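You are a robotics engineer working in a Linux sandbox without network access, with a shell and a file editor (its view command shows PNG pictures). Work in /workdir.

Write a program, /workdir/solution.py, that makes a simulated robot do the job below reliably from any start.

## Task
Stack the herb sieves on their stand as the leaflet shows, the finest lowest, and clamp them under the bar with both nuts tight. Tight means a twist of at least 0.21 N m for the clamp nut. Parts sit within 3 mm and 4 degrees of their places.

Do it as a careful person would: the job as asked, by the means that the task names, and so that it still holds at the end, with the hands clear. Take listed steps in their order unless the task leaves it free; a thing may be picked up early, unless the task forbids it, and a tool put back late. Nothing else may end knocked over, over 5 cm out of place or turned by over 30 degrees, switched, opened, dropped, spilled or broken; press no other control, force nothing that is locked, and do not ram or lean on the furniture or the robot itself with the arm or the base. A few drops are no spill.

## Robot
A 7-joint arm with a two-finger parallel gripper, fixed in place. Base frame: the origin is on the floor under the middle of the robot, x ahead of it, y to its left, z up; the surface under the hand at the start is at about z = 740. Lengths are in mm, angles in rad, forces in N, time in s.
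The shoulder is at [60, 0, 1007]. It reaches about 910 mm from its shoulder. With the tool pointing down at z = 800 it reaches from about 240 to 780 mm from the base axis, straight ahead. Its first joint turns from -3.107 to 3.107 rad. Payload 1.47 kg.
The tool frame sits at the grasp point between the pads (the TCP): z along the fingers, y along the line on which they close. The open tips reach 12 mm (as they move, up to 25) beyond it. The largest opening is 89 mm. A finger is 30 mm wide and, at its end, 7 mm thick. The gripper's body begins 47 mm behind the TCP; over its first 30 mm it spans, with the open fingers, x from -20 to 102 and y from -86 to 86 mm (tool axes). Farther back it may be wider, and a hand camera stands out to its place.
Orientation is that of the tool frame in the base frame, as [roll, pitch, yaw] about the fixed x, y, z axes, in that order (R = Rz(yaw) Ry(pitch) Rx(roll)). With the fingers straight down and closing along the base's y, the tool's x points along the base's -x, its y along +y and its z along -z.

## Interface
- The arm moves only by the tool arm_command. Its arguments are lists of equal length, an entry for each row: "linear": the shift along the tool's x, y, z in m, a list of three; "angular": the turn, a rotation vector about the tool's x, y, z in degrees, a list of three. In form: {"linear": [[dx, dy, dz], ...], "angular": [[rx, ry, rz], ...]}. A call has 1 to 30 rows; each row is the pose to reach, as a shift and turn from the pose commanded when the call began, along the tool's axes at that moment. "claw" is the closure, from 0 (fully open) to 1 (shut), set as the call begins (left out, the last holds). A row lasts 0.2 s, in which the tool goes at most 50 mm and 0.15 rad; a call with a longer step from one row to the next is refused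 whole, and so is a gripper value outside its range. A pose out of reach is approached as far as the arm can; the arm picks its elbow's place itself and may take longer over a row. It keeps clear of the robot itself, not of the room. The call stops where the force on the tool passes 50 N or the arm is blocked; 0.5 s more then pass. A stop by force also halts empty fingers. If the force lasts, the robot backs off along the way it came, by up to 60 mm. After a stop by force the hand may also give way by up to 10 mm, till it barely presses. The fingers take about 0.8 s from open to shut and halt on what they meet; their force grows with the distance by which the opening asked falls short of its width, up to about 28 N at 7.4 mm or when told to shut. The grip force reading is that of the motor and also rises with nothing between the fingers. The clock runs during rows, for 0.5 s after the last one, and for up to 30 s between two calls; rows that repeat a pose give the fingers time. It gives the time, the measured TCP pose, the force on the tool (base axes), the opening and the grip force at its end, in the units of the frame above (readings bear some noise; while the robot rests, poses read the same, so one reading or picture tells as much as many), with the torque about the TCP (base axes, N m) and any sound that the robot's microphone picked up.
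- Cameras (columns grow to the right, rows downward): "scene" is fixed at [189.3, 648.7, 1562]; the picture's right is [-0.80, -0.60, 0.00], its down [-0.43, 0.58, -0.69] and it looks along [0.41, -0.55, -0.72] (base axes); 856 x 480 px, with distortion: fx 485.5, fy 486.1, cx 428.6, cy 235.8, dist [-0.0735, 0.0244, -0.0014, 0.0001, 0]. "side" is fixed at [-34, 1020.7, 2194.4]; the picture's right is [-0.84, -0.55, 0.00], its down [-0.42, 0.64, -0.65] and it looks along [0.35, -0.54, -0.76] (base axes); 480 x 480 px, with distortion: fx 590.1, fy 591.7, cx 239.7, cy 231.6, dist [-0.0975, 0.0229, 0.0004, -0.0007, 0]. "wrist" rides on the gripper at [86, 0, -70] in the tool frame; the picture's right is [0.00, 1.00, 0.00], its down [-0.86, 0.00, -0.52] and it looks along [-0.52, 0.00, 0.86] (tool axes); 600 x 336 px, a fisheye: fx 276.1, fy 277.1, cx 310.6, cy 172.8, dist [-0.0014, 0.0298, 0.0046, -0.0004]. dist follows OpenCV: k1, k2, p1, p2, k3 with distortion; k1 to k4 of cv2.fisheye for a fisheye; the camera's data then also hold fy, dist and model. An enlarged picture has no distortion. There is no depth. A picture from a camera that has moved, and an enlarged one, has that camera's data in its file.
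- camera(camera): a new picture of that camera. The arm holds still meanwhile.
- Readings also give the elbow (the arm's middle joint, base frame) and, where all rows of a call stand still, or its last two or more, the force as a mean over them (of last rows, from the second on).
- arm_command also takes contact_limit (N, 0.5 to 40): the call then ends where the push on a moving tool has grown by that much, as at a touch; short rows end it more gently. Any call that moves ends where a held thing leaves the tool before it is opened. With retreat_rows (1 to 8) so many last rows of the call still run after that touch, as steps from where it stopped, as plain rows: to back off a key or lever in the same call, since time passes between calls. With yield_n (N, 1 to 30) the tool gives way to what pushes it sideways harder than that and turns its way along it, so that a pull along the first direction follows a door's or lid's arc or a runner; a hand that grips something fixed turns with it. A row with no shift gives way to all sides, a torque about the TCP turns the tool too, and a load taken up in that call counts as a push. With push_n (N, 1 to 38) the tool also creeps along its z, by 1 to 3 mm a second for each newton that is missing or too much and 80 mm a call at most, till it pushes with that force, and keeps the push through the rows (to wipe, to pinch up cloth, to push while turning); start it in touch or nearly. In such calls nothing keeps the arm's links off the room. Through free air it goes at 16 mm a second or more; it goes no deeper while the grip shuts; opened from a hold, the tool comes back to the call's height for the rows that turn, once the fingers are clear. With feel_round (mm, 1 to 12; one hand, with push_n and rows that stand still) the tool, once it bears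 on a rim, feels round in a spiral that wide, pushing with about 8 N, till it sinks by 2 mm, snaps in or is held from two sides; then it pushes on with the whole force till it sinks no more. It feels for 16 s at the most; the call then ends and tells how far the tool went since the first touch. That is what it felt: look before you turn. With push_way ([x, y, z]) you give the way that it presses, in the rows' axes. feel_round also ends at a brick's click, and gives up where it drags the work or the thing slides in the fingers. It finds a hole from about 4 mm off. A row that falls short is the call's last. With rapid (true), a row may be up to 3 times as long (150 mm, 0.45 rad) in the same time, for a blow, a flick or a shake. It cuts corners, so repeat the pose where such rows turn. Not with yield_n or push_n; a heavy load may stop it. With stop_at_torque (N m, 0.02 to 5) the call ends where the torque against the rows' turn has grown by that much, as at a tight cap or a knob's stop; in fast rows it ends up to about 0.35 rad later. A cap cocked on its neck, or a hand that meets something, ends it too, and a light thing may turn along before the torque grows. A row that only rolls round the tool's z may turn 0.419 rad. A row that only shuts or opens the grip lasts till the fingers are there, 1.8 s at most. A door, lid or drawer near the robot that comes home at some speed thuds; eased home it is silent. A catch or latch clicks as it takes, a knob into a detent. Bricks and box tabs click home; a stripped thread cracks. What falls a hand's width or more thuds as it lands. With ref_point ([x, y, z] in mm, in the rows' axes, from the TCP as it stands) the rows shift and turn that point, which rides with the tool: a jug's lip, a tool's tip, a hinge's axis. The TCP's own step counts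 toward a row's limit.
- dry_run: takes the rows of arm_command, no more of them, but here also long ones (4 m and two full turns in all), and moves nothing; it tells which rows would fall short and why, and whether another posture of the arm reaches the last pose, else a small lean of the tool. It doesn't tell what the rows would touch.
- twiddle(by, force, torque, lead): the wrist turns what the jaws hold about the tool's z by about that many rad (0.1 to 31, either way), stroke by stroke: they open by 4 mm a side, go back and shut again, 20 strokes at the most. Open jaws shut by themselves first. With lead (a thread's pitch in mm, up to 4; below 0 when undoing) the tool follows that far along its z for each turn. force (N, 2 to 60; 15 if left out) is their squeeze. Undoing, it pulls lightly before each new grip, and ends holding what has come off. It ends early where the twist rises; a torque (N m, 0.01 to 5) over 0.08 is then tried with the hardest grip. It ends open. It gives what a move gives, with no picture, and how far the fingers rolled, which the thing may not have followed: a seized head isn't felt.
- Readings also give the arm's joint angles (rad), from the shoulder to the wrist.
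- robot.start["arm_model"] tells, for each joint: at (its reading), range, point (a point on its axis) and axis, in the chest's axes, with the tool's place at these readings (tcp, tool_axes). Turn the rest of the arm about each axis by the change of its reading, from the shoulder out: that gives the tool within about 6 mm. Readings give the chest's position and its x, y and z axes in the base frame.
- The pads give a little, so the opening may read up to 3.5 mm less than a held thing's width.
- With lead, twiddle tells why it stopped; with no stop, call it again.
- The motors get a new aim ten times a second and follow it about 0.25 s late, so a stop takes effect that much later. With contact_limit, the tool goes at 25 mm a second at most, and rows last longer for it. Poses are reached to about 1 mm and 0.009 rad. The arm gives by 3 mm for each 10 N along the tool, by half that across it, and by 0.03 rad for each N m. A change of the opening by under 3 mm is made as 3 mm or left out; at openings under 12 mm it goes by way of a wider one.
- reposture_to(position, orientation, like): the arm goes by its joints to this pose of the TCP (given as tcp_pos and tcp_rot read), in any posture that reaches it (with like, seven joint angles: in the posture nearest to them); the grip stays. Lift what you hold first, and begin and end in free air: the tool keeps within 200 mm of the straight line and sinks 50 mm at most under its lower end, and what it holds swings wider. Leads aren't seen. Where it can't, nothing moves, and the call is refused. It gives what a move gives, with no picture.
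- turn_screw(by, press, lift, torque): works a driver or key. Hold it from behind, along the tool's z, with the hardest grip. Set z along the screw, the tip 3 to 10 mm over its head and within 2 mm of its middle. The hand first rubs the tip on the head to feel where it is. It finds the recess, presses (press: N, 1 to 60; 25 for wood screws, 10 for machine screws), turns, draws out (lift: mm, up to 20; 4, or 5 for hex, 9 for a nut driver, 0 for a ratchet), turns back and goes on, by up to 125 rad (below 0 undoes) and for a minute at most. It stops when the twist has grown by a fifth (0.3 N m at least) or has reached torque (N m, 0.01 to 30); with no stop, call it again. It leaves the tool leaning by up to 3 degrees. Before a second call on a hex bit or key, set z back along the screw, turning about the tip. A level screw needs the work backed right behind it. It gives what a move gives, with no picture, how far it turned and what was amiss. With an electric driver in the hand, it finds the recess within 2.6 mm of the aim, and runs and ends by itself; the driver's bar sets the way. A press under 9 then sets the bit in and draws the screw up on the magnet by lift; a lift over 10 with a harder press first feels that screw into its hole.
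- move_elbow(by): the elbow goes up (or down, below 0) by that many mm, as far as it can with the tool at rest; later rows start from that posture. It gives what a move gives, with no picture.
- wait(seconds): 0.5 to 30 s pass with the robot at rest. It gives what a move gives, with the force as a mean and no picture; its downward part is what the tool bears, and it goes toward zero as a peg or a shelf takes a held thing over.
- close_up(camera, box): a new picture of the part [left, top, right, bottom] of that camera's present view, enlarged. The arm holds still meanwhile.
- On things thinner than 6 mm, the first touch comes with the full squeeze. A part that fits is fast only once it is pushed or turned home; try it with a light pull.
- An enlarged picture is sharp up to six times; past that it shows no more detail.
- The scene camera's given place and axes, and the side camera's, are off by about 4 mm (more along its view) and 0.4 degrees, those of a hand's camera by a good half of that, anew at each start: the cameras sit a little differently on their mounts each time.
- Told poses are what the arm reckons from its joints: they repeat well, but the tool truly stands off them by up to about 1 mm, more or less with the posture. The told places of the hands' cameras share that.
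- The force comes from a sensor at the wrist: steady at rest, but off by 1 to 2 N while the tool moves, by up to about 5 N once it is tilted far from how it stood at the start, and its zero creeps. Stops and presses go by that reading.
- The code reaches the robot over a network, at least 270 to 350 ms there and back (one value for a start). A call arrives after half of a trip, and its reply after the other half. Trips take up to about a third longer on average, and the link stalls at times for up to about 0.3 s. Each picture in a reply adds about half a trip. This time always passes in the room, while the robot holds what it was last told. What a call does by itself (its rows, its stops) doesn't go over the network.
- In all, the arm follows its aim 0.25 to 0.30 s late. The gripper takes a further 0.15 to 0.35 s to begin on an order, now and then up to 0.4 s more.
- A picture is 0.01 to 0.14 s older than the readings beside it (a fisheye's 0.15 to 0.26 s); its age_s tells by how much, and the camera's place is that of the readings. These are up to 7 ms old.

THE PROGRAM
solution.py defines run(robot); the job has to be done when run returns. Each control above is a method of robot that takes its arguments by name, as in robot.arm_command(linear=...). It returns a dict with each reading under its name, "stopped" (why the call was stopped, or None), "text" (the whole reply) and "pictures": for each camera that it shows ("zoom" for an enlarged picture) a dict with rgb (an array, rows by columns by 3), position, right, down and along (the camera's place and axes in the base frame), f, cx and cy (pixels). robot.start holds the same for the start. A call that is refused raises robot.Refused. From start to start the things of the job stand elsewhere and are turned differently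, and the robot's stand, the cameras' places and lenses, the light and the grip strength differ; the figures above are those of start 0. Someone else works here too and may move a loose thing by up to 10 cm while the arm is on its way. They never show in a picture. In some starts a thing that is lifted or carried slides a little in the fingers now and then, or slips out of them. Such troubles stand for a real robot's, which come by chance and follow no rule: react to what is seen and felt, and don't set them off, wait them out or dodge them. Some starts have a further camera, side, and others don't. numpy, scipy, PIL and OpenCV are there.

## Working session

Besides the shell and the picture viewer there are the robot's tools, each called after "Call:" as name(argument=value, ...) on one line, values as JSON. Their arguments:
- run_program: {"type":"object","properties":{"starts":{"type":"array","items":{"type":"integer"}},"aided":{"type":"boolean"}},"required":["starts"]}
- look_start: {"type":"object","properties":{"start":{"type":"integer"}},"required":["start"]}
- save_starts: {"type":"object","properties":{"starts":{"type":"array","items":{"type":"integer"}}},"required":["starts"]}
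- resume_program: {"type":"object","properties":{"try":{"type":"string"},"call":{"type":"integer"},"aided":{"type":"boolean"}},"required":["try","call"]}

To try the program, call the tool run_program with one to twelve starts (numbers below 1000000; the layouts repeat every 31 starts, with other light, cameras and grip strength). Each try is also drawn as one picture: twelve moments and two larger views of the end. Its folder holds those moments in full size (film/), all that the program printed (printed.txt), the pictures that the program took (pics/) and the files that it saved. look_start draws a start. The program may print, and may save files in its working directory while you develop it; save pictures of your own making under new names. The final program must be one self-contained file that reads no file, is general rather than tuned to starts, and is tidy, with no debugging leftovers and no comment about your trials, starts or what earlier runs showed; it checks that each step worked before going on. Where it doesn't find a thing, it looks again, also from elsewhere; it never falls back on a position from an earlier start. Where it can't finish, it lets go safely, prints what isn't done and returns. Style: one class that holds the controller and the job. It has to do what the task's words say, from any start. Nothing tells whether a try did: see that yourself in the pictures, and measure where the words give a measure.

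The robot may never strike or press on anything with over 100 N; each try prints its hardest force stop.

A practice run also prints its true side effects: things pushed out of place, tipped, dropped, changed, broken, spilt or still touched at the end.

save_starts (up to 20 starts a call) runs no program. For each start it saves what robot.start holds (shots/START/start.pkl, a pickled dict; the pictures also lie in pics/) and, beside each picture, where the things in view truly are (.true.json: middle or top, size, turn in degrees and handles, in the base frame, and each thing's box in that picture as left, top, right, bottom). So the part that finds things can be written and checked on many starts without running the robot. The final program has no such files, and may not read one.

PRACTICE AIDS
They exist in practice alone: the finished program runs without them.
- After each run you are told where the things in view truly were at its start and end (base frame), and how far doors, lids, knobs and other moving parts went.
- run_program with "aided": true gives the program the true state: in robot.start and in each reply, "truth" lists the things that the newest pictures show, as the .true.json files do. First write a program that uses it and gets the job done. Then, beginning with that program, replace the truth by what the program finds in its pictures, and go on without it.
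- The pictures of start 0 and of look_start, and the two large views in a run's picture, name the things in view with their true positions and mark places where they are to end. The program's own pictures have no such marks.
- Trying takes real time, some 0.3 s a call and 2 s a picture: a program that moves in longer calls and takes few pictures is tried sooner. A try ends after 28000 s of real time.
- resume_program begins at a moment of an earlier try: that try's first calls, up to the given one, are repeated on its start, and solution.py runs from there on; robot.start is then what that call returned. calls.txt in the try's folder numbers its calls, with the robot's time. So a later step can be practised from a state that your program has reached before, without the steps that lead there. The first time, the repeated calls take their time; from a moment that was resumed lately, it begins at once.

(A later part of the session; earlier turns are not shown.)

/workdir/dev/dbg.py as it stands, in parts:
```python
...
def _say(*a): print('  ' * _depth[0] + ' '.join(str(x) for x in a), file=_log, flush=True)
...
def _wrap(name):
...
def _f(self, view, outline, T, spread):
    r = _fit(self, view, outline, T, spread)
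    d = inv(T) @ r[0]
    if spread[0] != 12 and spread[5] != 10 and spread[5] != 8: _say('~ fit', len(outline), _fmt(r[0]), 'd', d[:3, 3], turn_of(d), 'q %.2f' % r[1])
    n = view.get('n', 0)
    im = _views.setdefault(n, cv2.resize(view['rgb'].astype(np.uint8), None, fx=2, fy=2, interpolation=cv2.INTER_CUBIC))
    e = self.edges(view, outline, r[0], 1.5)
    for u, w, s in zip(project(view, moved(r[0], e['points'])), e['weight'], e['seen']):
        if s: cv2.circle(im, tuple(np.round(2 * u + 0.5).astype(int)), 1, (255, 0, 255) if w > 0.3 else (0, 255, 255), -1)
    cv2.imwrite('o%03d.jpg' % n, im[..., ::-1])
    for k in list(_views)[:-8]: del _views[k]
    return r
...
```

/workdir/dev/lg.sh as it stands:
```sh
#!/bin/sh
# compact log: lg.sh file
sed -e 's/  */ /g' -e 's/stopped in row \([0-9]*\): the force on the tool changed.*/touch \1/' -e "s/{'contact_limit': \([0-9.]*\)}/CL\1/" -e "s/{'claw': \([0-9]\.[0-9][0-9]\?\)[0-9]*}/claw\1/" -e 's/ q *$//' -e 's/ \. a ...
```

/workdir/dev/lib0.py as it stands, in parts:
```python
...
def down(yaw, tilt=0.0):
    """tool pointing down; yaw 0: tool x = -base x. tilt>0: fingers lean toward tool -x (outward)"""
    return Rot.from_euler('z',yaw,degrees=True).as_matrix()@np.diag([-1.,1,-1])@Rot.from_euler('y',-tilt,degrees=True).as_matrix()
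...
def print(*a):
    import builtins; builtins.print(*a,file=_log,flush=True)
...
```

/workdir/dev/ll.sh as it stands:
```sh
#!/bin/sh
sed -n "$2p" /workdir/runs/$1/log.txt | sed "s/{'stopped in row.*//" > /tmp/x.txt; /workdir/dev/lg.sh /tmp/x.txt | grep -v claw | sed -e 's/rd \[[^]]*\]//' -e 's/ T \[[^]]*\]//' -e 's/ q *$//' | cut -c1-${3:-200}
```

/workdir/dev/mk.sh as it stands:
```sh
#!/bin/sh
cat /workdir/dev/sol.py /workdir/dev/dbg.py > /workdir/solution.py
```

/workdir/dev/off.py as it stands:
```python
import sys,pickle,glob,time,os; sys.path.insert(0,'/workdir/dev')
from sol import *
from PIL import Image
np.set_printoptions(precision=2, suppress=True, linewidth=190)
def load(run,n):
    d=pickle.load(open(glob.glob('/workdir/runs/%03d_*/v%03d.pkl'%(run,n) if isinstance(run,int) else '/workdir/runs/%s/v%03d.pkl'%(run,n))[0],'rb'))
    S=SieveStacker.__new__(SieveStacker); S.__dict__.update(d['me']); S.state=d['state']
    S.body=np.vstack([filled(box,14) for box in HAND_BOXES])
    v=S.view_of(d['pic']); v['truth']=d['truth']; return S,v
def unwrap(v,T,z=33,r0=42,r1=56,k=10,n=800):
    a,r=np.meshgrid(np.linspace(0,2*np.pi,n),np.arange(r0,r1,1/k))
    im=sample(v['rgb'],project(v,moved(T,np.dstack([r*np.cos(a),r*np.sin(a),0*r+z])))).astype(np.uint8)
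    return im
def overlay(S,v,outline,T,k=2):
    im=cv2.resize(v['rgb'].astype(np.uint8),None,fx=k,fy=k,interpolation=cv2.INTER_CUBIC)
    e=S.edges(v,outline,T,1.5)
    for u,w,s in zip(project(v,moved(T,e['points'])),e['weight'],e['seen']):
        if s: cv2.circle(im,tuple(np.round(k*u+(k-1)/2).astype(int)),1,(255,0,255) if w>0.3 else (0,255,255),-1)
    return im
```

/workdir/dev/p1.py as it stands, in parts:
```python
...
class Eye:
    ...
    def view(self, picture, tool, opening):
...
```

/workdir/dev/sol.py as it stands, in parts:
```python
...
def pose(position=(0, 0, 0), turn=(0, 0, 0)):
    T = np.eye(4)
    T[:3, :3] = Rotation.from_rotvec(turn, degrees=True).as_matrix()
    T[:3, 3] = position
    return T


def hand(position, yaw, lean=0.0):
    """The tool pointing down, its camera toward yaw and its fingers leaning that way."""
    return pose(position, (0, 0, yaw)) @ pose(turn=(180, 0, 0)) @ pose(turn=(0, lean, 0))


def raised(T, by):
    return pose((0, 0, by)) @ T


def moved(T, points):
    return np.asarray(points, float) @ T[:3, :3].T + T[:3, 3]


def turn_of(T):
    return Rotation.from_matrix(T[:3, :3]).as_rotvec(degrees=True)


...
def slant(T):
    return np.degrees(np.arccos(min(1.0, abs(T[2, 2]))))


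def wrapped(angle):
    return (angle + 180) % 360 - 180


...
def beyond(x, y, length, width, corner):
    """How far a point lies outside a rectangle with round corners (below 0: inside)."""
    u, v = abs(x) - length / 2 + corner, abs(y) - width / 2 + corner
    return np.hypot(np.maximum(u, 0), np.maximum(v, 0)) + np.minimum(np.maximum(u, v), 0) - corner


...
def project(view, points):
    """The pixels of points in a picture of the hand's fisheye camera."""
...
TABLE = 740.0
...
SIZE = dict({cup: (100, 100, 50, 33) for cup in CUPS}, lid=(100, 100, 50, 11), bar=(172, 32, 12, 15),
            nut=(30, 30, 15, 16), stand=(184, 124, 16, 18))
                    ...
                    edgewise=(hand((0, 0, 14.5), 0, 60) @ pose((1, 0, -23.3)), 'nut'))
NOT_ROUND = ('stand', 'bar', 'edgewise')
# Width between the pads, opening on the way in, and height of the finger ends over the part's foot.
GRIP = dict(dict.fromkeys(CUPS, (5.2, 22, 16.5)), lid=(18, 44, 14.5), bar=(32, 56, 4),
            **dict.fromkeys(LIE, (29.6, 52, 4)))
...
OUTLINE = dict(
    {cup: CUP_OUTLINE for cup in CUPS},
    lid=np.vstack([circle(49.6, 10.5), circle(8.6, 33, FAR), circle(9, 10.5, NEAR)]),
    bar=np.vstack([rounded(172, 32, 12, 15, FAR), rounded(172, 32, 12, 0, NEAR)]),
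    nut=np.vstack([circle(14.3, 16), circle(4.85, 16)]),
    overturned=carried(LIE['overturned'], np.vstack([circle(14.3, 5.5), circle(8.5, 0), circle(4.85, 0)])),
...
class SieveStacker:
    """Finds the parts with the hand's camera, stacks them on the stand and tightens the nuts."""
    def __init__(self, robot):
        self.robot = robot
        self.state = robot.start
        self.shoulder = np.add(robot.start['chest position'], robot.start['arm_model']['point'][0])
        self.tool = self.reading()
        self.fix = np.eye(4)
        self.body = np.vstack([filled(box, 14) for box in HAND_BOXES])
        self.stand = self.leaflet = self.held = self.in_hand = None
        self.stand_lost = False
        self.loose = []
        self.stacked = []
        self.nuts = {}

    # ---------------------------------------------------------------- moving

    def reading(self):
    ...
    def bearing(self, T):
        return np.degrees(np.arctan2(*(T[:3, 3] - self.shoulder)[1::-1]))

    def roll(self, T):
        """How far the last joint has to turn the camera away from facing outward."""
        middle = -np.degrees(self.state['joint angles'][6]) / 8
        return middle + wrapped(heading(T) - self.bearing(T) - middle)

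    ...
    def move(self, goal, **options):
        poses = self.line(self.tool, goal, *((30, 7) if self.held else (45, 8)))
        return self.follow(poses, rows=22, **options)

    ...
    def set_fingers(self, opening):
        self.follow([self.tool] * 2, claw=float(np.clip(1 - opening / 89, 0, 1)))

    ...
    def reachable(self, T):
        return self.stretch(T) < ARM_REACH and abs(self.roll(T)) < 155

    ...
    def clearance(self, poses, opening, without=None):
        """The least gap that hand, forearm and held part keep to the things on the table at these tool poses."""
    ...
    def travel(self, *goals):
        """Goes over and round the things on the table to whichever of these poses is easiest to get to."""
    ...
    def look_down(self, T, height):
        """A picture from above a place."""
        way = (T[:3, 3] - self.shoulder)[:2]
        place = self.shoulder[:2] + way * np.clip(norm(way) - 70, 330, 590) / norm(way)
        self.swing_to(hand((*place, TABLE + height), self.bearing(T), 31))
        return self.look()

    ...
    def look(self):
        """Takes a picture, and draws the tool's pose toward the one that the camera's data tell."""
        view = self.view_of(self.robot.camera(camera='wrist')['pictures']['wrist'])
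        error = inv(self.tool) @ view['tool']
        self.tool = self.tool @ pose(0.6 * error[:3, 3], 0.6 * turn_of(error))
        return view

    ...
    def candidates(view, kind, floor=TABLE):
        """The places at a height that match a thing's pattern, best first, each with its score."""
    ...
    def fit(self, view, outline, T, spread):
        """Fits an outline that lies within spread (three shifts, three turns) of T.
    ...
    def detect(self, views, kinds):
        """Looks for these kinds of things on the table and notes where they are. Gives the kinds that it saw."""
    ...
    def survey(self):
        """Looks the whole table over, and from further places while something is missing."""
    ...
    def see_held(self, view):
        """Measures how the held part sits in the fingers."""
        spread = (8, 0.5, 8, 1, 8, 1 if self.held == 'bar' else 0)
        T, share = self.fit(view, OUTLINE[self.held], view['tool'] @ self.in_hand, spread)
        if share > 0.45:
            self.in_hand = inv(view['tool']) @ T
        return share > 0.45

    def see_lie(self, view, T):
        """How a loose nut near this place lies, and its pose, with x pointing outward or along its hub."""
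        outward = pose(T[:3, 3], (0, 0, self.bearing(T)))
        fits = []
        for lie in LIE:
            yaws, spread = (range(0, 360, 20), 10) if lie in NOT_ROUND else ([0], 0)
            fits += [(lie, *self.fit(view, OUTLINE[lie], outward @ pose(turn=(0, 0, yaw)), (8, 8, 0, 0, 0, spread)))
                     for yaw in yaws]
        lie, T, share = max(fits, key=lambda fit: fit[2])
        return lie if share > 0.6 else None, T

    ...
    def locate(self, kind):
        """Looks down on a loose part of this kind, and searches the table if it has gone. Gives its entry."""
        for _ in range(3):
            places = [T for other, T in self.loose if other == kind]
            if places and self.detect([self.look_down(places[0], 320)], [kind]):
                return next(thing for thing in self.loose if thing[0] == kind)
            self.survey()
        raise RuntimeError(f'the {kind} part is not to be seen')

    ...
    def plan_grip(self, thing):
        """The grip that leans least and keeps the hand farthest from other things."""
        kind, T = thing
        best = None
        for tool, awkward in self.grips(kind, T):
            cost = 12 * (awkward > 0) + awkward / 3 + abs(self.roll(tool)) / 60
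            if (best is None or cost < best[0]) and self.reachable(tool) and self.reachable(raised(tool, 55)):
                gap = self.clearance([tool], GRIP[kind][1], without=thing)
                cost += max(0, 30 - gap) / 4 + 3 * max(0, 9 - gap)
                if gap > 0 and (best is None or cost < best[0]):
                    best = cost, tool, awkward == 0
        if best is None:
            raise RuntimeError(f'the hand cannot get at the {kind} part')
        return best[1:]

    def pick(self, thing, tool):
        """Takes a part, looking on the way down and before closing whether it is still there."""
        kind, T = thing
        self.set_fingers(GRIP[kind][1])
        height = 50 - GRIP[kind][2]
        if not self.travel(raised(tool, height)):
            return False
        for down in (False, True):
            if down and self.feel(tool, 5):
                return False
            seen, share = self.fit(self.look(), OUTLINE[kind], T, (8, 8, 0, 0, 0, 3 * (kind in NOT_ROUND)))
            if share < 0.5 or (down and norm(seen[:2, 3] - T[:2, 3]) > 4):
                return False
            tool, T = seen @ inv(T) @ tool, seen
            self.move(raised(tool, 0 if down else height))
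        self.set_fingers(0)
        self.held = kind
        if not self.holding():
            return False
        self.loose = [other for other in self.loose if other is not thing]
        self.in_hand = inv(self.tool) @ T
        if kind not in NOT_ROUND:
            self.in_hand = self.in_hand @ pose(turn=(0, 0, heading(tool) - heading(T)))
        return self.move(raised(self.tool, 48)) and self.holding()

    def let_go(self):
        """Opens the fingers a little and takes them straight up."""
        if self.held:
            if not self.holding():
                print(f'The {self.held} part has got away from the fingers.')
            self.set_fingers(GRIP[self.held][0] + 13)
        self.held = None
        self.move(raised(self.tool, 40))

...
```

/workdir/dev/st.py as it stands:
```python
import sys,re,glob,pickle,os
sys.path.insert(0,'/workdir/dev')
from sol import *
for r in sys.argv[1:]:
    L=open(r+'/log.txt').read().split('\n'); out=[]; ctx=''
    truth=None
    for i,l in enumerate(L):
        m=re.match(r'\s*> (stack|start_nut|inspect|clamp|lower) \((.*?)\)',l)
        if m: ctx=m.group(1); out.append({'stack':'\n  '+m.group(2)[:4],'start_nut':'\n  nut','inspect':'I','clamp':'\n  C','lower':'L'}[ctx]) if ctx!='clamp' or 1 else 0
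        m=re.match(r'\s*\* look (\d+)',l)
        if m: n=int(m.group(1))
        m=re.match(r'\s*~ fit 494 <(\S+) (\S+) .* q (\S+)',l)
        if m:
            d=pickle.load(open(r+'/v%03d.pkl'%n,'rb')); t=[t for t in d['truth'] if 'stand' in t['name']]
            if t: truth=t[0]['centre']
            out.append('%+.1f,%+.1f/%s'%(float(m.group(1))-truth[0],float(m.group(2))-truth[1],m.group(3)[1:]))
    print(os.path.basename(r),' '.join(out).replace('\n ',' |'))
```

```bash
cd /workdir && grep -n "calibrate" runs/028_start61/log.txt | tail -1; python3 dev/st.py runs/028_start61 | cut -c1-400; grep -n "> lower\|< lower" runs/028_start61/log.txt | head -4; sh dev/ll.sh 028_start61 62,82 170; echo; sh dev/ll.sh 028_start61 125,150 170
```

```text
33:< calibrate True fix [ 0.4 -0.7  3.9] [-0.13, -0.01, -0.01] stand <487.7 18.8 740.0 y46.6 s0.0>
028_start61  | pan L +1.1,+0.9/.85 +1.1,+0.9/.85 +0.7,+0.8/.88 +0.7,+0.8/.88 I +0.9,+0.7/.95 +0.9,+0.7/.95  | blue L +0.8,+0.4/.89 +0.8,+0.4/.89 +1.1,+0.7/.84 +1.1,+0.7/.84 I +0.8,+0.9/.96 +0.8,+0.9/.96  | gree L +1.0,+0.7/.89 +1.0,+0.7/.89 I +1.2,+0.7/.92 +1.3,+0.6/.92  | yell L +1.0,+0.6/.94 +1.0,+0.6/.94 I +0.9,+0.7/.90 +0.9,+0.7/.90  | red L +1.0,+0.5/.90 +1.0,+0.5/.90 I +0.9,+0.8/.89 +1.0,+0.
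61:  > lower () t=55
87:  < lower True 
132:  > lower () t=94
159:  < lower True 
 > travel (<522.3 -13.9 829.1 y46.6 s0.0> <453.1 51.5 829.1 y-133.4 s0.0>) t=55
 . 14 <624.0 -110.1 829.1 y46.6 s0.0>  F [-0.4, 0.3, -1.3] op 5.2
 . 5 <522.3 -13.9 829.1 y46.6 s0.0>  F [-0.2, 0.2, -1.2] op 5.2
 * look 11 e [ 2.3 -0.6 -1.9] 0.29 stand(487, 18, 740) t0 catch pan(488, 17, 783) t0
 ~ fit 236 <489.6 17.7 783.4 y46.3 s0.0> d [-0.8 -0.1 -2.8] [ 0.2 -0.1 0. ] q 0.83
 < see_held True [ -0.8 -47.5 43.9] [ 0.2 -0.1 -0. ]
 ~ fit 494 <488.1 18.9 740.0 y46.6 s0.0> d [ 0.4 -0.2 0. ] [0. 0. 0.] q 0.85
 ~ fit 494 <488.1 18.9 740.0 y46.6 s0.0> d [ 0.4 -0.2 0. ] [-0. 0. 0.] q 0.85
 < see_stand True 
 . 1 <523.1 -13.0 814.1 y46.6 s0.2>  F [-0.2, 0.2, -1.4] op 5.2
 . 8 CL5 <523.1 -13.0 808.6 y46.6 s0.2>  F [0.0, 0.2, -1.4] op 5.2 q STOP touch 5
 . 1 <523.1 -13.0 828.1 y46.6 s0.2>  F [-0.2, 0.2, -1.5] op 5.2
 * look 12 e [ 0.6 -0.5 -0.5] 0.35 stand(487, 18, 740) t0 catch pan(488, 18, 784) t0
 ~ fit 236 <488.7 18.7 783.8 y46.3 s0.4> d [0. 0.1 0.1] [ 0.2 -0.1 0. ] q 0.85
 < see_held True [ -0.8 -47.6 43.8] [ 0.4 -0.2 0. ]
 ~ fit 494 <487.7 18.8 740.0 y46.6 s0.0> d [-0.4 0.2 -0. ] [ 0. -0. -0.] q 0.88

 * look 16 e [0. 0. 0.4] 0.32 blue(488, 281, 740) t0
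 ~ fit 236 <489.2 281.2 740.0 y0.0 s0.0> d [-0.1 0.1 0. ] [0. 0. 0.] q 0.77
 . 1 <515.3 241.4 781.1 y33.3 s0.0>  F [0.0, 0.4, 0.1] op 22.1
 . 2 <515.3 241.4 829.1 y33.3 s0.0>  F [0.0, 0.3, -0.9] op 5.2
 < pick True [ 0. -47.6 41.1] [-0. -0. 0.]
 > lower () t=94
 > travel (<522.4 -14.0 855.1 y46.7 s0.0> <453.2 51.3 855.1 y-133.3 s0.0>) t=94
 . 22 <365.0 155.2 853.0 y-119.4 s0.0>  F [0.1, 0.3, -0.5] op 5.2
 . 2 <351.3 147.4 855.1 y-133.3 s0.0>  F [0.0, 0.2, -0.8] op 5.2
 . 5 <453.2 51.3 855.1 y-133.3 s0.0>  F [0.0, 0.4, -0.8] op 5.2
 * look 17 e [-0.8 0. 0.6] 0.28 stand(487, 18, 740) t0 catch pan(487, 18, 759) t0 blue(485, 18, 803) t1
 ~ fit 236 <488.6 20.8 808.5 y-133.6 s6.6> d [-2.9 -0.4 -6.2] [-0.3 6.6 -0. ] q 0.51
 < see_held True [ -2.9 -47.2 47.3] [-0.3 6.6 -0. ]
 ~ fit 494 <487.8 18.4 740.0 y46.6 s0.0> d [-0.2 -0.2 0. ] [ 0. -0. -0.1] q 0.89
 ~ fit 494 <487.8 18.4 740.0 y46.6 s0.0> d [-0.2 -0.2 -0. ] [ 0. -0. -0.1] q 0.89
 < see_stand True 
 . 1 <455.0 52.8 843.1 y-133.4 s6.6>  F [-0.1, 0.4, -0.8] op 5.2
 . 8 CL5 <455.0 52.8 840.9 y-133.4 s6.6>  F [0.4, 0.3, -0.3] op 5.2 q STOP touch 3
 . 1 <455.0 52.8 857.1 y-133.4 s6.6>  F [-0.3, 0.2, -0.9] op 5.2
 * look 18 e [-0.4 0.9 0.2] 0.20 stand(487, 18, 740) t0 catch pan(487, 18, 759) t0 blue(484, 17, 799) t6
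```

```bash
cd /workdir && sh dev/ll.sh 028_start203 519,534 150; grep -n "detect (nut\|< detect.*nut<" runs/028_start203/log.txt | sed 's/.*s0.0>nut/nut/' | cut -c1-140 | tail -5; cd dev; cat > r6.py <<'E'
from off import *
from replay import f
import re
from multiprocessing import Pool
def job(r):
    run=os.path.basename(r); L=open(r+'/log.txt').read().split('\n'); out=[]
    for i,l in enumerate(L):
        m=re.match(r'\s*\* look (\d+)',l)
        if m: n=int(m.group(1))
        if re.match(r'\s*< see_held',l):
            S,v=load(run,n); sp=(8,.5,8,1,8,1 if S.held=='bar' else 0)
            F=[S.fit(v,OUTLINE[S.held],v['tool']@pose((0,0,k))@S.in_hand,sp) for k in (0,9)]
            T0=v['tool']@S.in_hand
            if F[1][1]>F[0][1] and norm((F[0][0]-F[1][0])[:3,3])>.7 or abs((F[0][0]-T0)[2,3])>4: out.append('%d %s %s'%(n,S.held,[(np.round((T-T0)[2,3],1).item(),round(slant(T)),round(float(q),2)) for T,q in F]))
    return run[4:]+' '+' | '.join(out) if out else ''
with Pool(4) as P:
    for x in P.map(job,sorted(glob.glob('/workdir/runs/02[578]_*'))):
        if x: print(x)
E
OMP_NUM_THREADS=1 python3 r6.py
```

```text
 * look 48 e [ 0.6 0.5 -0. ] 0.35 nut(666, 321, 740) t0 y-69
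 ~ fit 38 <665.5 322.0 740.0 y0.0 s0.0> d [-0.2 -0.7 0. ] [0. 0. 0.] q 0.96
 . 1 <665.5 322.0 814.7 y28.0 s0.0>  F [-0.7, -0.1, 0.3] op 51.7
 . 10 CL5 <665.5 322.0 768.7 y28.0 s0.0>  F [-0.3, -0.1, 0.4] op 51.7
 * look 49 e [ 0. 0.4 -0.2] 0.33 nut(674, 249, 740) t0 y-68
 ~ fit 38 <664.7 327.0 740.0 y0.0 s0.0> d [-0.8 5. 0. ] [0. 0. 0.] q 0.09
 < pick False [ 0.4 0. 29.4] [ 0.6 -0. 179.8]
 . 1 <665.5 322.2 808.6 y28.2 s0.1>  F [-0.9, 0.0, -0.6] op 51.7
 . 8 <628.4 302.5 1048.6 y28.2 s0.1>  F [-0.7, 0.1, 1.0] op 52.1
 . repos <580.7 277.4 1060.0 y28.0 s31.0>  F [-0.4, -0.1, 0.1] op 51.7 q [0.4, 0.0, 0.1, 2.0, -0.0, 0.6, 0.0] 
 * look 50 e [0.2 1.1 0.2] 0.24 
nut<665.7 322.7 740.0 y0.0 s0.0> nut<473.7 343.5 740.0 y0.0 s0.0>
nut<673.9 250.6 740.0 y0.0 s0.0> nut<665.7 322.7 740.0 y0.0 s0.0>
nut<665.7 322.7 740.0 y0.0 s0.0>
nut<471.7 342.8 740.0 y0.0 s0.0>
nut<472.0 341.2 740.0 y0.0 s0.0>
start31 58 nut [(-1.2, 2, 0.79), (-1.7, 3, 0.79)]
start36 31 red [(-8.2, 1, 0.8), (-8.2, 1, 0.8)]
start39 47 nut [(-1.1, 1, 0.83), (-1.7, 2, 0.83)] | 56 nut [(-1.9, 1, 0.81), (-2.9, 3, 0.81)]
start40 11 pan [(-4.5, 1, 0.86), (-4.5, 1, 0.86)] | 66 nut [(-1.3, 1, 0.87), (-1.9, 1, 0.87)]
start46 50 nut [(-1.6, 1, 0.91), (-2.0, 1, 0.91)]
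start49 52 nut [(-1.4, 2, 0.81), (-1.9, 2, 0.81)]
start69 53 nut [(-4.2, 2, 0.83), (-4.7, 2, 0.83)]
start81 53 nut [(-0.7, 1, 0.88), (-1.1, 1, 0.88)]
start25 60 nut [(-1.3, 1, 0.9), (-1.9, 1, 0.9)] | 65 nut [(-1.3, 1, 0.9), (-1.9, 1, 0.91)]
start317 53 nut [(-1.7, 2, 0.82), (-2.5, 3, 0.82)] | 58 nut [(-1.0, 1, 0.84), (-1.7, 1, 0.85)]
start52 64 nut [(-1.4, 2, 0.71), (-2.4, 2, 0.74)]
start56 16 blue [(-5.7, 1, 0.73), (-5.8, 0, 0.74)]
start59 49 bar [(-5.4, 0, 0.97), (-5.4, 0, 0.97)]
start61 17 blue [(-6.2, 7, 0.51), (-10.9, 1, 0.72)] | 18 blue [(-4.3, 6, 0.73), (-4.3, 6, 0.73)]
```

```bash
cd /workdir && python3 - <<'E'
p='dev/sol.py'; s=open(p).read()
a=s.index('        """Measures how the held part sits in the fingers."""')
b=s.index("        if share > 0.45:\n            self.in_hand")
s=s[:a]+'''        """Measures how the held part sits in the fingers, in which it may have slid down."""
        outline, spread = OUTLINE[self.held], (8, 0.5, 8, 1, 8, 1 if self.held == 'bar' else 0)
        T, share = self.fit(view, outline, view['tool'] @ self.in_hand, spread)
        if share < 0.65:
            slid = self.fit(view, outline, view['tool'] @ pose((0, 0, 9)) @ self.in_hand, spread)
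            T, share = max((T, share), slid, key=lambda fit: fit[1])
'''+s[b:]
open(p,'w').write(s)
E
grep -h -o "STOP [a-z ]*" runs/0[12]*/log.txt | sort | uniq -c | sort -rn | head -8; cat > dev/slips.py <<'E'
import re,glob,os,numpy as np
for f in sorted(glob.glob('/workdir/runs/*/log.txt')):
    L=open(f).read().split('\n'); p=None; 
    for i,l in enumerate(L):
        m=re.match(r'\s*> pick \(\((\w+) ',l)
        if m: kind=m.group(1)
        m=re.match(r'\s*\. arm_c (\d+) (.*?)<(\S+) (\S+) (\S+) .* op (\S+)',l)
        if not m: continue
        P=np.array([float(x) for x in m.groups()[2:5]])
        if "'claw': 1" in m.group(2): p=P; path=[]; continue
        if "'claw'" in m.group(2): p=None
        if p is not None:
            path.append(m.group(1))
            if 'STOP' in l and ('slip' in l or 'left' in l or 'lost' in l):
                print(f.split('/')[-2],kind,'rows','+'.join(path),'horiz %.0f up %.0f'%(np.hypot(*(P-p)[:2]),(P-p)[2])); p=None
E
python3 dev/slips.py
```

```text
    577 STOP stopped in row 
     87 STOP the twist at the wrist rose to the torque asked for 
017_start1 red rows 2+4 horiz 0 up 152
017_start3 pan rows 2 horiz 0 up 48
018_start4 bar rows 2 horiz 0 up 48
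018_start6 blue rows 2+9 horiz 93 up 58
018_start7 red rows 2+7 horiz 197 up 48
021_start14 red rows 2+6 horiz 167 up 48
021_start16 nut rows 2+6 horiz 0 up 130
025_start40 red rows 2 horiz 0 up 48
025_start81 nut rows 2 horiz 0 up 48
027_start23 red rows 2+4 horiz 111 up 48
```

```bash
cd /workdir/dev && cat > over.py <<'E'
from off import *
import re
tot={};
for r in sorted(glob.glob('/workdir/runs/02[58]_*')):
    run=os.path.basename(r); L=open(r+'/log.txt').read().split('\n'); out=[]; path=None
    for l in L:
        m=re.match(r'\s*\* look (\d+)',l)
        if m:
            n=int(m.group(1))
            if path and len(path)>2:
                d=pickle.load(open(r+'/v%03d.pkl'%n,'rb'))['me']
                if d['held']:
                    k=d['held']; P=[]
                    for a,b in zip(path,path[1:]):
                        c=int(norm((b-a)[:2])/5)
                        for t in np.arange(c)/max(c,1):
                            q=a+t*np.r_[(b-a)[:3],wrapped((b-a)[3])]; P.append((hand(q[:3],q[3])@d['in_hand'])[:3,3])
                    P=np.array(P)[:40]
                    if len(P):
                        g=np.min([beyond(*moved(inv(T),P).T[:2],*SIZE[o][:3]) for o,T in d['loose']+[('stand',d['stand'])]],0)-SIZE[k][1]/2
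                        g2=np.min([beyond(*moved(inv(T),P).T[:2],*SIZE[o][:3]) for o,T in d['loose']]+[P[:,0]*0+999],0)-SIZE[k][1]/2
                        tot.setdefault(k,[]).append(((g<-3).mean(),(g2<-3).mean()))
            path=None
        m=re.match(r'\s*\. arm_c (\d+) (.*?)<(\S+) (\S+) (\S+) y(\S+)',l)
        if m:
            p=np.array([float(x) for x in m.groups()[2:]])
            if "'claw': 1" in m.group(2): path=[p]
            elif path: path.append(p)
for k,v in tot.items(): print(k,len(v),np.mean(v,0))
E
python3 over.py
```

```text
pan 22 [0.39 0.39]
blue 22 [0.38 0.2 ]
green 22 [0.35 0.04]
yellow 22 [0.22 0.1 ]
red 22 [0.01 0.  ]
lid 22 [0.34 0.16]
bar 22 [0.41 0.  ]
nut 45 [0.15 0.  ]
```

```bash
cd /workdir && cp dev/sol.py dev/sol_v6.py && python3 - <<'E'
p='dev/sol.py'; s=open(p).read()
def rep(a,b):
    global s
    assert s.count(a)==1,(s.count(a),a)
    s=s.replace(a,b)
rep('''        self.nuts = {}

''','''        self.nuts = {}
        self.dropped = {}

''')
rep('''    def see_lie(self, view, T):''','''    def see_propped(self, view, kind):
        """Looks whether a dropped part rests on another thing, and if so notes its pose."""
        yaw, outline = 5 * (kind in NOT_ROUND), OUTLINE[kind]
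        fits = []
        for _, T in self.candidates(view, kind)[:2]:
            flat, share = self.fit(view, outline, T, (12, 12, 0, 0, 0, yaw))
            fits.append((share + 0.08, flat))
            sight = (view['T'] - T)[:3, 3] / (view['T'][2, 3] - TABLE - SIZE[kind][3])
            for rise, tilt, way in PROPPED:
                guess = pose(T[:3, 3] + rise * sight, moved(pose(turn=(0, 0, way)), (0, tilt, 0)))
                guess = guess @ pose(turn=turn_of(T))
                fits.append(self.fit(view, outline, guess, (12, 12, 5, 6, 6, yaw))[::-1])
        share, T = max(fits, key=lambda fit: fit[0], default=(0, None))
        if share < 0.5 or T[2, 3] < TABLE + 3:
            return False
        self.loose = [thing for thing in self.loose if thing[0] != kind] + [(kind, T)]
        return True

    def see_lie(self, view, T):''')
rep('''NOT_ROUND = ''','''# The ways in which a dropped part may rest on another thing: its height, its tilt and the way of that.
PROPPED = [(17, 0, 0), (33, 0, 0)] + [(0.85 * tilt, tilt, way) for tilt in (11, 23, 35) for way in range(0, 360, 40)]
NOT_ROUND = ''')
rep('''            places = [T for other, T in self.loose if other == kind]
            if places and self.detect([self.look_down(places[0], 320)], [kind]):
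                return next(thing for thing in self.loose if thing[0] == kind)
            self.survey()
''','''            place = next((T for other, T in self.loose if other == kind), self.dropped.get(kind))
            if place is not None:
                view = self.look_down(place, 320)
                propped = kind != 'nut' and kind in self.dropped and self.see_propped(view, kind)
                if propped or self.detect([view], [kind]):
                    return next(thing for thing in self.loose if thing[0] == kind)
            self.survey()
''')
rep('''            cost = 12 * (awkward > 0) + awkward / 3 + abs(self.roll(tool)) / 60
''','''            cost = 12 * (awkward > 0) + awkward / 3 + abs(self.roll(tool)) / 60 - (tool - T)[2, 3] * slant(T) / 30
''')
rep('''        height = 50 - GRIP[kind][2]
        if not self.travel(raised(tool, height)):
            return False
''','''        above, free = pose((50 - GRIP[kind][2]) * T[:3, 2]), 4 * (T[2, 3] > TABLE + 3)
        spread = (8, 8, free, free, free, 3 * (kind in NOT_ROUND))
        if not self.travel(above @ tool):
            return False
''')
rep('''            seen, share = self.fit(self.look(), OUTLINE[kind], T, (8, 8, 0, 0, 0, 3 * (kind in NOT_ROUND)))
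''','''            seen, share = self.fit(self.look(), OUTLINE[kind], T, spread)
''')
rep('''            self.move(raised(tool, 0 if down else height))
''','''            self.move(tool if down else above @ tool)
''')
rep('''                print(f'The {self.held} part has got away from the fingers.')
''','''                print(f'The {self.held} part has got away from the fingers.')
                self.dropped[self.held] = self.tool
''')
open(p,'w').write(s)
E
cat > dev/drop.py <<'E'

for _n in ('see_propped',): _wrap(_n)
_lower0 = SieveStacker.lower; _done = set(); KINDS = ('pan', 'blue', 'green'); LAST = 'green'
def _lower(self, x=0.0):
    k = self.held
    if k in KINDS and k not in _done:
        _done.add(k); rng = np.random.default_rng(int(abs(self.fix[:3, 3]).sum() * 1e3) + len(_done))
        here = self.tool @ self.in_hand
        things = self.loose + [('stand', self.stand)] * 2
        for _ in range(200):
            o, K = things[rng.integers(len(things))]
            p = K[:2, 3] + rng.uniform(-150, 150, 2)
            g = beyond(*moved(inv(K), (*p, TABLE))[:2], *SIZE[o][:3])
            T = pose((*p, TABLE + 48), (0, 0, self.bearing(pose((*p, 0))))); tool = T @ inv(self.in_hand)
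            if -25 < g < SIZE[k][1] / 2 - 10 and self.reachable(tool) and self.reachable(raised(tool, 60)) and self.clearance([tool], 20) > 11:
                if self.travel(tool): self.set_fingers(20); _say('DROP', k, 'on', o, 'g %.0f' % g)
                return False
    return _lower0(self, x)
SieveStacker.lower = _lower
_stack0 = SieveStacker.stack
def _stack(self, kind):
    _stack0(self, kind)
    if kind == LAST: raise RuntimeError('enough')
SieveStacker.stack = _stack
E
sed -i 's/if spread\[0\] != 12 and/if spread[0] != 12 and spread[0] != 1 and/' dev/dbg.py; sh dev/mk.sh; cat dev/drop.py >> solution.py; awk 'length>120{print FILENAME":"FNR": "length": "$0}' dev/sol.py
```

```text
(no output)
```

Call:
run_program(starts=[0,2,5,9,12,16], aided=true)

```text
start 0: the program ran to its end; ended at 296 s after 119 calls; force stops 0; side effects: none; picture: runs/029_start0/film.png
truly, at the start (base frame, mm): sieve stand middle [554.0, -31.0, 832.0], turned 179.0 degrees; catch pan middle [424.0, -387.0, 756.0], turned 154.0 degrees; blue sieve middle [733.0, 399.0, 756.0], turned 49.0 degrees; green sieve middle [573.0, -225.0, 756.0], turned -90.0 degrees; yellow sieve middle [706.0, -224.0, 756.0], turned -80.0 degrees; red sieve middle [797.0, -423.0, 756.0], turned -132.0 degrees; sieve lid middle [700.0, 245.0, 756.0], turned 19.0 degrees; clamp bar middle [602.0, 128.0, 747.0], turned -14.0 degrees; clamp nut middle [453.0, 368.0, 748.0], turned 105.0 degrees; clamp nut middle [539.0, 449.0, 748.0], turned 139.0 degrees
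truly, at the end (base frame, mm): sieve stand middle [554.0, -31.0, 832.0], turned 179.0 degrees; catch pan middle [540.0, -157.0, 775.0], turned -157.0 degrees; blue sieve middle [733.0, 399.0, 756.0], turned 49.0 degrees; green sieve middle [577.0, -231.0, 756.0], turned -91.0 degrees; yellow sieve middle [706.0, -224.0, 756.0], turned -80.0 degrees; red sieve middle [797.0, -423.0, 756.0], turned -132.0 degrees; sieve lid middle [700.0, 245.0, 756.0], turned 19.0 degrees; clamp bar middle [602.0, 128.0, 747.0], turned -14.0 degrees; clamp nut middle [453.0, 368.0, 748.0], turned 105.0 degrees; clamp nut middle [539.0, 449.0, 748.0], turned 139.0 degrees
The pan part has got away from the fingers.
Stopped: the pan part could not be picked up. Not done: seat the pan part, seat the blue part, seat the green part, seat the yellow part, seat the red part, seat the lid part, seat the bar part, tighten both nuts

start 2: the program ran to its end; ended at 578 s after 285 calls; force stops 0; side effects: none; picture: runs/029_start2/film.png
truly, at the start (base frame, mm): sieve stand middle [438.0, 66.0, 832.0], turned -141.0 degrees; catch pan middle [576.0, -336.0, 756.0], turned -168.0 degrees; blue sieve middle [435.0, 259.0, 756.0], turned 25.0 degrees; green sieve middle [447.0, -159.0, 756.0], turned -117.0 degrees; yellow sieve middle [673.0, -140.0, 756.0], turned -74.0 degrees; red sieve middle [747.0, -343.0, 756.0], turned -138.0 degrees; sieve lid middle [786.0, 313.0, 756.0], turned 161.0 degrees; clamp bar middle [638.0, 55.0, 747.0], turned 64.0 degrees; clamp nut middle [568.0, 210.0, 748.0], turned 43.0 degrees; clamp nut middle [727.0, 148.0, 748.0], turned 73.0 degrees
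truly, at the end (base frame, mm): sieve stand middle [438.0, 66.0, 832.0], turned -141.0 degrees; catch pan middle [438.0, 66.0, 775.0], turned 63.0 degrees; blue sieve middle [438.0, 67.0, 801.0], turned -117.0 degrees; green sieve middle [643.0, -66.0, 776.0], turned -106.0 degrees; yellow sieve middle [673.0, -140.0, 756.0], turned -74.0 degrees; red sieve middle [747.0, -343.0, 756.0], turned -138.0 degrees; sieve lid middle [786.0, 313.0, 756.0], turned 161.0 degrees; clamp bar middle [638.0, 55.0, 747.0], turned 64.0 degrees; clamp nut middle [568.0, 210.0, 748.0], turned 43.0 degrees; clamp nut middle [727.0, 148.0, 748.0], turned 73.0 degrees; leaflet middle [882.0, -6.0, 873.0], turned -92.0 degrees
The pan part has got away from the fingers.
The blue part has got away from the fingers.
The green part has got away from the fingers.
Stopped: the green part could not be picked up. Not done: seat the green part, seat the yellow part, seat the red part, seat the lid part, seat the bar part, tighten both nuts

start 5: the program ran to its end; ended at 423 s after 222 calls; force stops 0; side effects: none; picture: runs/029_start5/film.png
truly, at the start (base frame, mm): sieve stand middle [503.0, 74.0, 832.0], turned -162.0 degrees; catch pan middle [398.0, -257.0, 756.0], turned -143.0 degrees; blue sieve middle [496.0, 274.0, 756.0], turned 162.0 degrees; green sieve middle [567.0, -158.0, 756.0], turned -172.0 degrees; yellow sieve middle [711.0, -158.0, 756.0], turned -88.0 degrees; red sieve middle [544.0, -360.0, 756.0], turned -88.0 degrees; sieve lid middle [804.0, 244.0, 756.0], turned 76.0 degrees; clamp bar middle [695.0, 61.0, 747.0], turned -120.0 degrees; clamp nut middle [698.0, 259.0, 748.0], turned 143.0 degrees; clamp nut middle [597.0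, 328.0, 748.0], turned 59.0 degrees
truly, at the end (base frame, mm): sieve stand middle [503.0, 74.0, 832.0], turned -162.0 degrees; catch pan middle [503.0, 73.0, 775.0], turned -66.0 degrees; blue sieve middle [504.0, 74.0, 801.0], turned 148.0 degrees; green sieve middle [695.0, -143.0, 789.0], turned -168.0 degrees; yellow sieve middle [711.0, -158.0, 756.0], turned -88.0 degrees; red sieve middle [544.0, -360.0, 756.0], turned -88.0 degrees; sieve lid middle [804.0, 244.0, 756.0], turned 76.0 degrees; clamp bar middle [694.0, 61.0, 747.0], turned -120.0 degrees; clamp nut middle [698.0, 259.0, 748.0], turned 143.0 degrees; clamp nut middle [597.0, 328.0, 748.0], turned 59.0 degrees; leaflet middle [878.0, -77.0, 873.0], turned -89.0 degrees
The pan part has got away from the fingers.
The blue part has got away from the fingers.
The green part has got away from the fingers.
Stopped: the green part could not be picked up. Not done: seat the green part, seat the yellow part, seat the red part, seat the lid part, seat the bar part, tighten both nuts

start 9: the program ran to its end; ended at 340 s after 139 calls; force stops 0; side effects: none; picture: runs/029_start9/film.png
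truly, at the start (base frame, mm): sieve stand middle [567.0, 17.0, 832.0], turned 31.0 degrees; catch pan middle [371.0, -228.0, 756.0], turned 112.0 degrees; blue sieve middle [471.0, 212.0, 756.0], turned -11.0 degrees; green sieve middle [527.0, -219.0, 756.0], turned 117.0 degrees; yellow sieve middle [663.0, -200.0, 756.0], turned -1.0 degrees; red sieve middle [810.0, -390.0, 756.0], turned -116.0 degrees; sieve lid middle [665.0, 447.0, 756.0], turned -162.0 degrees; clamp bar middle [727.0, 7.0, 747.0], turned 80.0 degrees; clamp nut middle [497.0, 478.0, 748.0], turned 15.0 degrees; clamp nut middle [575.0, 224.0, 748.0], turned 123.0 degrees
truly, at the end (base frame, mm): sieve stand middle [567.0, 17.0, 832.0], turned 31.0 degrees; catch pan middle [622.0, 182.0, 761.0], turned 155.0 degrees; blue sieve middle [471.0, 212.0, 756.0], turned -11.0 degrees; green sieve middle [527.0, -219.0, 756.0], turned 117.0 degrees; yellow sieve middle [663.0, -200.0, 756.0], turned -1.0 degrees; red sieve middle [810.0, -390.0, 756.0], turned -116.0 degrees; sieve lid middle [665.0, 447.0, 756.0], turned -162.0 degrees; clamp bar middle [727.0, 7.0, 747.0], turned 80.0 degrees; clamp nut middle [497.0, 478.0, 748.0], turned 15.0 degrees; clamp nut middle [575.0, 224.0, 748.0], turned 122.0 degrees; leaflet middle [892.0, 11.0, 873.0], turned -90.0 degrees; lemon balm canister middle [935.0, 405.0, 811.0], turned -95.0 degrees
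The pan part has got away from the fingers.
Stopped: the pan part could not be picked up. Not done: seat the pan part, seat the blue part, seat the green part, seat the yellow part, seat the red part, seat the lid part, seat the bar part, tighten both nuts

start 12: the program ran to its end; ended at 249 s after 133 calls; force stops 0; side effects: none; picture: runs/029_start12/film.png
truly, at the start (base frame, mm): sieve stand middle [430.0, 113.0, 832.0], turned 154.0 degrees; catch pan middle [430.0, -353.0, 756.0], turned 102.0 degrees; blue sieve middle [550.0, 443.0, 756.0], turned 163.0 degrees; green sieve middle [422.0, -96.0, 756.0], turned 8.0 degrees; yellow sieve middle [706.0, -150.0, 756.0], turned -88.0 degrees; red sieve middle [583.0, -288.0, 756.0], turned -150.0 degrees; sieve lid middle [693.0, 441.0, 756.0], turned -7.0 degrees; clamp bar middle [715.0, 17.0, 747.0], turned 116.0 degrees; clamp nut middle [644.0, 271.0, 748.0], turned 122.0 degrees; clamp nut middle [720.0, 197.0, 748.0], turned 31.0 degrees
truly, at the end (base frame, mm): sieve stand middle [430.0, 113.0, 832.0], turned 154.0 degrees; catch pan middle [431.0, 114.0, 775.0], turned 119.0 degrees; blue sieve middle [432.0, 113.0, 801.0], turned 102.0 degrees; green sieve middle [627.0, -365.0, 773.0], turned 8.0 degrees; yellow sieve middle [706.0, -150.0, 756.0], turned -88.0 degrees; red sieve middle [584.0, -287.0, 756.0], turned -150.0 degrees; sieve lid middle [693.0, 441.0, 756.0], turned -7.0 degrees; clamp bar middle [715.0, 17.0, 747.0], turned 116.0 degrees; clamp nut middle [644.0, 271.0, 748.0], turned 122.0 degrees; clamp nut middle [720.0, 197.0, 748.0], turned 31.0 degrees
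The pan part has got away from the fingers.
The blue part has got away from the fingers.
The green part has got away from the fingers.
Stopped: there is no free way for the arm. Not done: seat the green part, seat the yellow part, seat the red part, seat the lid part, seat the bar part, tighten both nuts

start 16: the program ran to its end; ended at 276 s after 122 calls; force stops 0; side effects: none; picture: runs/029_start16/film.png
truly, at the start (base frame, mm): sieve stand middle [545.0, 65.0, 832.0], turned -170.0 degrees; catch pan middle [496.0, -358.0, 756.0], turned 47.0 degrees; blue sieve middle [472.0, 256.0, 756.0], turned -75.0 degrees; green sieve middle [527.0, -98.0, 756.0], turned 86.0 degrees; yellow sieve middle [675.0, -103.0, 756.0], turned -104.0 degrees; red sieve middle [700.0, -240.0, 756.0], turned -6.0 degrees; sieve lid middle [702.0, 426.0, 756.0], turned 17.0 degrees; clamp bar middle [719.0, 146.0, 747.0], turned -74.0 degrees; clamp nut middle [595.0, 222.0, 748.0], turned -113.0 degrees; clamp nut middle [636.0, 310.0, 748.0], turned 78.0 degrees
truly, at the end (base frame, mm): sieve stand middle [545.0, 65.0, 832.0], turned -170.0 degrees; catch pan middle [455.0, -22.0, 769.0], turned 87.0 degrees; blue sieve middle [472.0, 256.0, 756.0], turned -75.0 degrees; green sieve middle [527.0, -98.0, 756.0], turned 86.0 degrees; yellow sieve middle [675.0, -103.0, 756.0], turned -104.0 degrees; red sieve middle [700.0, -240.0, 756.0], turned -6.0 degrees; sieve lid middle [702.0, 426.0, 756.0], turned 17.0 degrees; clamp bar middle [719.0, 146.0, 747.0], turned -74.0 degrees; clamp nut middle [595.0, 222.0, 748.0], turned -113.0 degrees; clamp nut middle [636.0, 310.0, 748.0], turned 78.0 degrees
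The pan part has got away from the fingers.
Stopped: the pan part could not be picked up. Not done: seat the pan part, seat the blue part, seat the green part, seat the yellow part, seat the red part, seat the lid part, seat the bar part, tighten both nuts
```

```bash
cd /workdir && cat > dev/dr.py <<'E'
import sys,re,pickle,os
for r in sys.argv[1:]:
    L=open(r+'/log.txt').read().split('\n'); out=[]; kind=None; cnt=0
    for l in L:
        m=re.match(r'\s*\* look (\d+)',l)
        if m: n=int(m.group(1))
        m=re.match(r'\s*DROP (\w+) (.*)',l)
        if m: kind=m.group(1); out.append('\n  '+kind+' '+m.group(2)+':'); cnt=0
        if kind is None or cnt>int(os.environ.get('N',9)): continue
        m=re.match(r'\s*< see_propped (\w+)',l)
        if m:
            t=[t for t in pickle.load(open(r+'/v%03d.pkl'%n,'rb'))['truth'] if kind in t['name']]
            out.append('v%d P%s'%(n,m.group(1)[0])+('[%d %d %d t%d]'%(*t[0]['centre'],t[0]['tilt']) if t and cnt==0 else '')); cnt+=1
        m=re.match(r'\s*> pick \(\(\w+ <(\S+) (\S+) (\S+) \S+ (\S+)>',l)
        if m: out.append('<%.0f %.0f %.0f %s>'%(*map(float,m.groups()[:3]),m.group(4))); cnt+=1; inp=True
        m=re.match(r'\s*~ fit (236|1\d\d|2\d\d) .* q (\S+)',l)
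        if m and out and ('<' in out[-1] or out[-1][0]=='.'): out.append(m.group(2)[1:])
        if 'STOP' in l and out and out[-1][0]=='.': out.append('touch')
        m=re.match(r'\s*< (pick|lower) (\w)',l)
        if m: out.append(m.group(1)[0]+m.group(2))
        if re.match(r'\s*> survey',l): out.append('SURVEY')
        if re.match(r'\s*< stack',l): out.append('OK'); kind=None
    print(os.path.basename(r),' '.join(out))
E
N=5 python3 dev/dr.py runs/029_*
```

```text
029_start0 
  pan on green g 32: v12 PF[540 -157 775 t27] <540 -152 740 s0.0> .35 pF v14 PF <540 -154 740 s0.0> .35 pF v16 PF <540 -154 740 s0.0>
029_start12 
  pan on stand g 38: v14 PF[378 257 756 t0] <379 256 740 s0.0> .78 .82 pT lT OK 
  blue on red g 13: v23 PT[513 -335 774 t26] <519 -332 758 s25.8> .95 .89 pT lT OK 
  green on red g 36: v32 PT[627 -365 773 t24] <624 -360 756 s24.7>
029_start16 
  pan on stand g 12: v12 PT[455 -22 769 t17] <456 -28 753 s7.9> .41 pF v14 PT <455 -28 750 s8.5> .46 pF v16 PT <454 -29 751 s8.5>
029_start2 
  pan on yellow g 33: v14 PF[671 -220 776 t28] <670 -221 740 s0.0> .38 pF v16 PF <668 -219 740 s0.0> .40 pF v18 PF <668 -220 740 s0.0> 
  blue on bar g 38: v31 PT[554 -24 764 t11] <552 -18 757 s21.8> .43 pF v33 PT <554 -17 759 s26.6> .41 pF v35 PT <554 -17 757 s26.1> 
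  green on yellow g 23: v52 PT[643 -66 776 t28] <644 -63 759 s6.4> .33 pF v54 PT <639 -67 759 s8.0> .37 pF v56 PT <640 -67 759 s8.1>
029_start5 
  pan on bar g 36: v12 PF[731 -9 756 t0] <730 -10 740 s0.0> .82 .81 pT lT OK 
  blue on green g 33: v21 PT[581 -87 777 t30] <578 -96 764 s32.2> .75 .72 pT lT OK 
  green on yellow g -23: v30 PF[694 -143 789 t0] SURVEY v38 PT <702 -145 776 s28.3> .48 pF v40 PT <703 -143 780 s32.3> .50 .48 pF v43 PT
029_start9 
  pan on nut g 35: v12 PF[622 182 761 t6] <623 182 740 s0.0> .46 pF v14 PF <623 182 740 s0.0> .44 pF v16 PF <624 182 740 s0.0>
```

```bash
cd /workdir/dev && cat > r7.py <<'E'
from off import *
CASES=[(0,12,'pan'),(12,23,'blue'),(12,32,'green'),(16,12,'pan'),(2,14,'pan'),(2,31,'blue'),(2,52,'green'),(5,21,'blue'),(5,30,'green'),(9,12,'pan')]
if __name__=='__main__':
    ims=[]
    for s,n,k in CASES:
        S,v=load('029_start%d'%s,n); t=[t for t in v['truth'] if k in t['name']][0]
        uv=project(v,np.array(t['centre'])).astype(int); im=np.pad(v['rgb'].astype(np.uint8),((80,80),(80,80),(0,0)))
        ims.append(cv2.resize(im[uv[1]+20:uv[1]+140,uv[0]+20:uv[0]+140],None,fx=2,fy=2,interpolation=cv2.INTER_CUBIC))
        print(s,n,k,uv,t['size'],t['foot_top_z'],t['yaw'],t['tilt'])
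    Image.fromarray(np.vstack([np.hstack(ims[:5]),np.hstack(ims[5:])])).save('/tmp/m.png')
E
python3 r7.py
```

```text
0 12 pan [284 154] [100.0, 100.0, 33.0] [736.0, 813.0] -157.0 27
12 23 blue [360 159] [100.0, 100.0, 33.0] [729.0, 820.0] 85.0 26
12 32 green [335 137] [100.0, 100.0, 33.0] [731.0, 816.0] 8.0 24
16 12 pan [284 152] [100.0, 100.0, 33.0] [732.0, 805.0] 87.0 17
2 14 pan [275 149] [100.0, 100.0, 33.0] [729.0, 822.0] -159.0 28
2 31 blue [331 156] [100.0, 100.0, 33.0] [735.0, 794.0] -24.0 11
2 52 green [340 151] [100.0, 100.0, 33.0] [728.0, 823.0] -106.0 28
5 21 blue [281 151] [100.0, 100.0, 33.0] [727.0, 827.0] 126.0 30
5 30 green [275 149] [100.0, 100.0, 33.0] [773.0, 806.0] -168.0 0
9 12 pan [292 157] [100.0, 100.0, 33.0] [738.0, 783.0] 155.0 6
```

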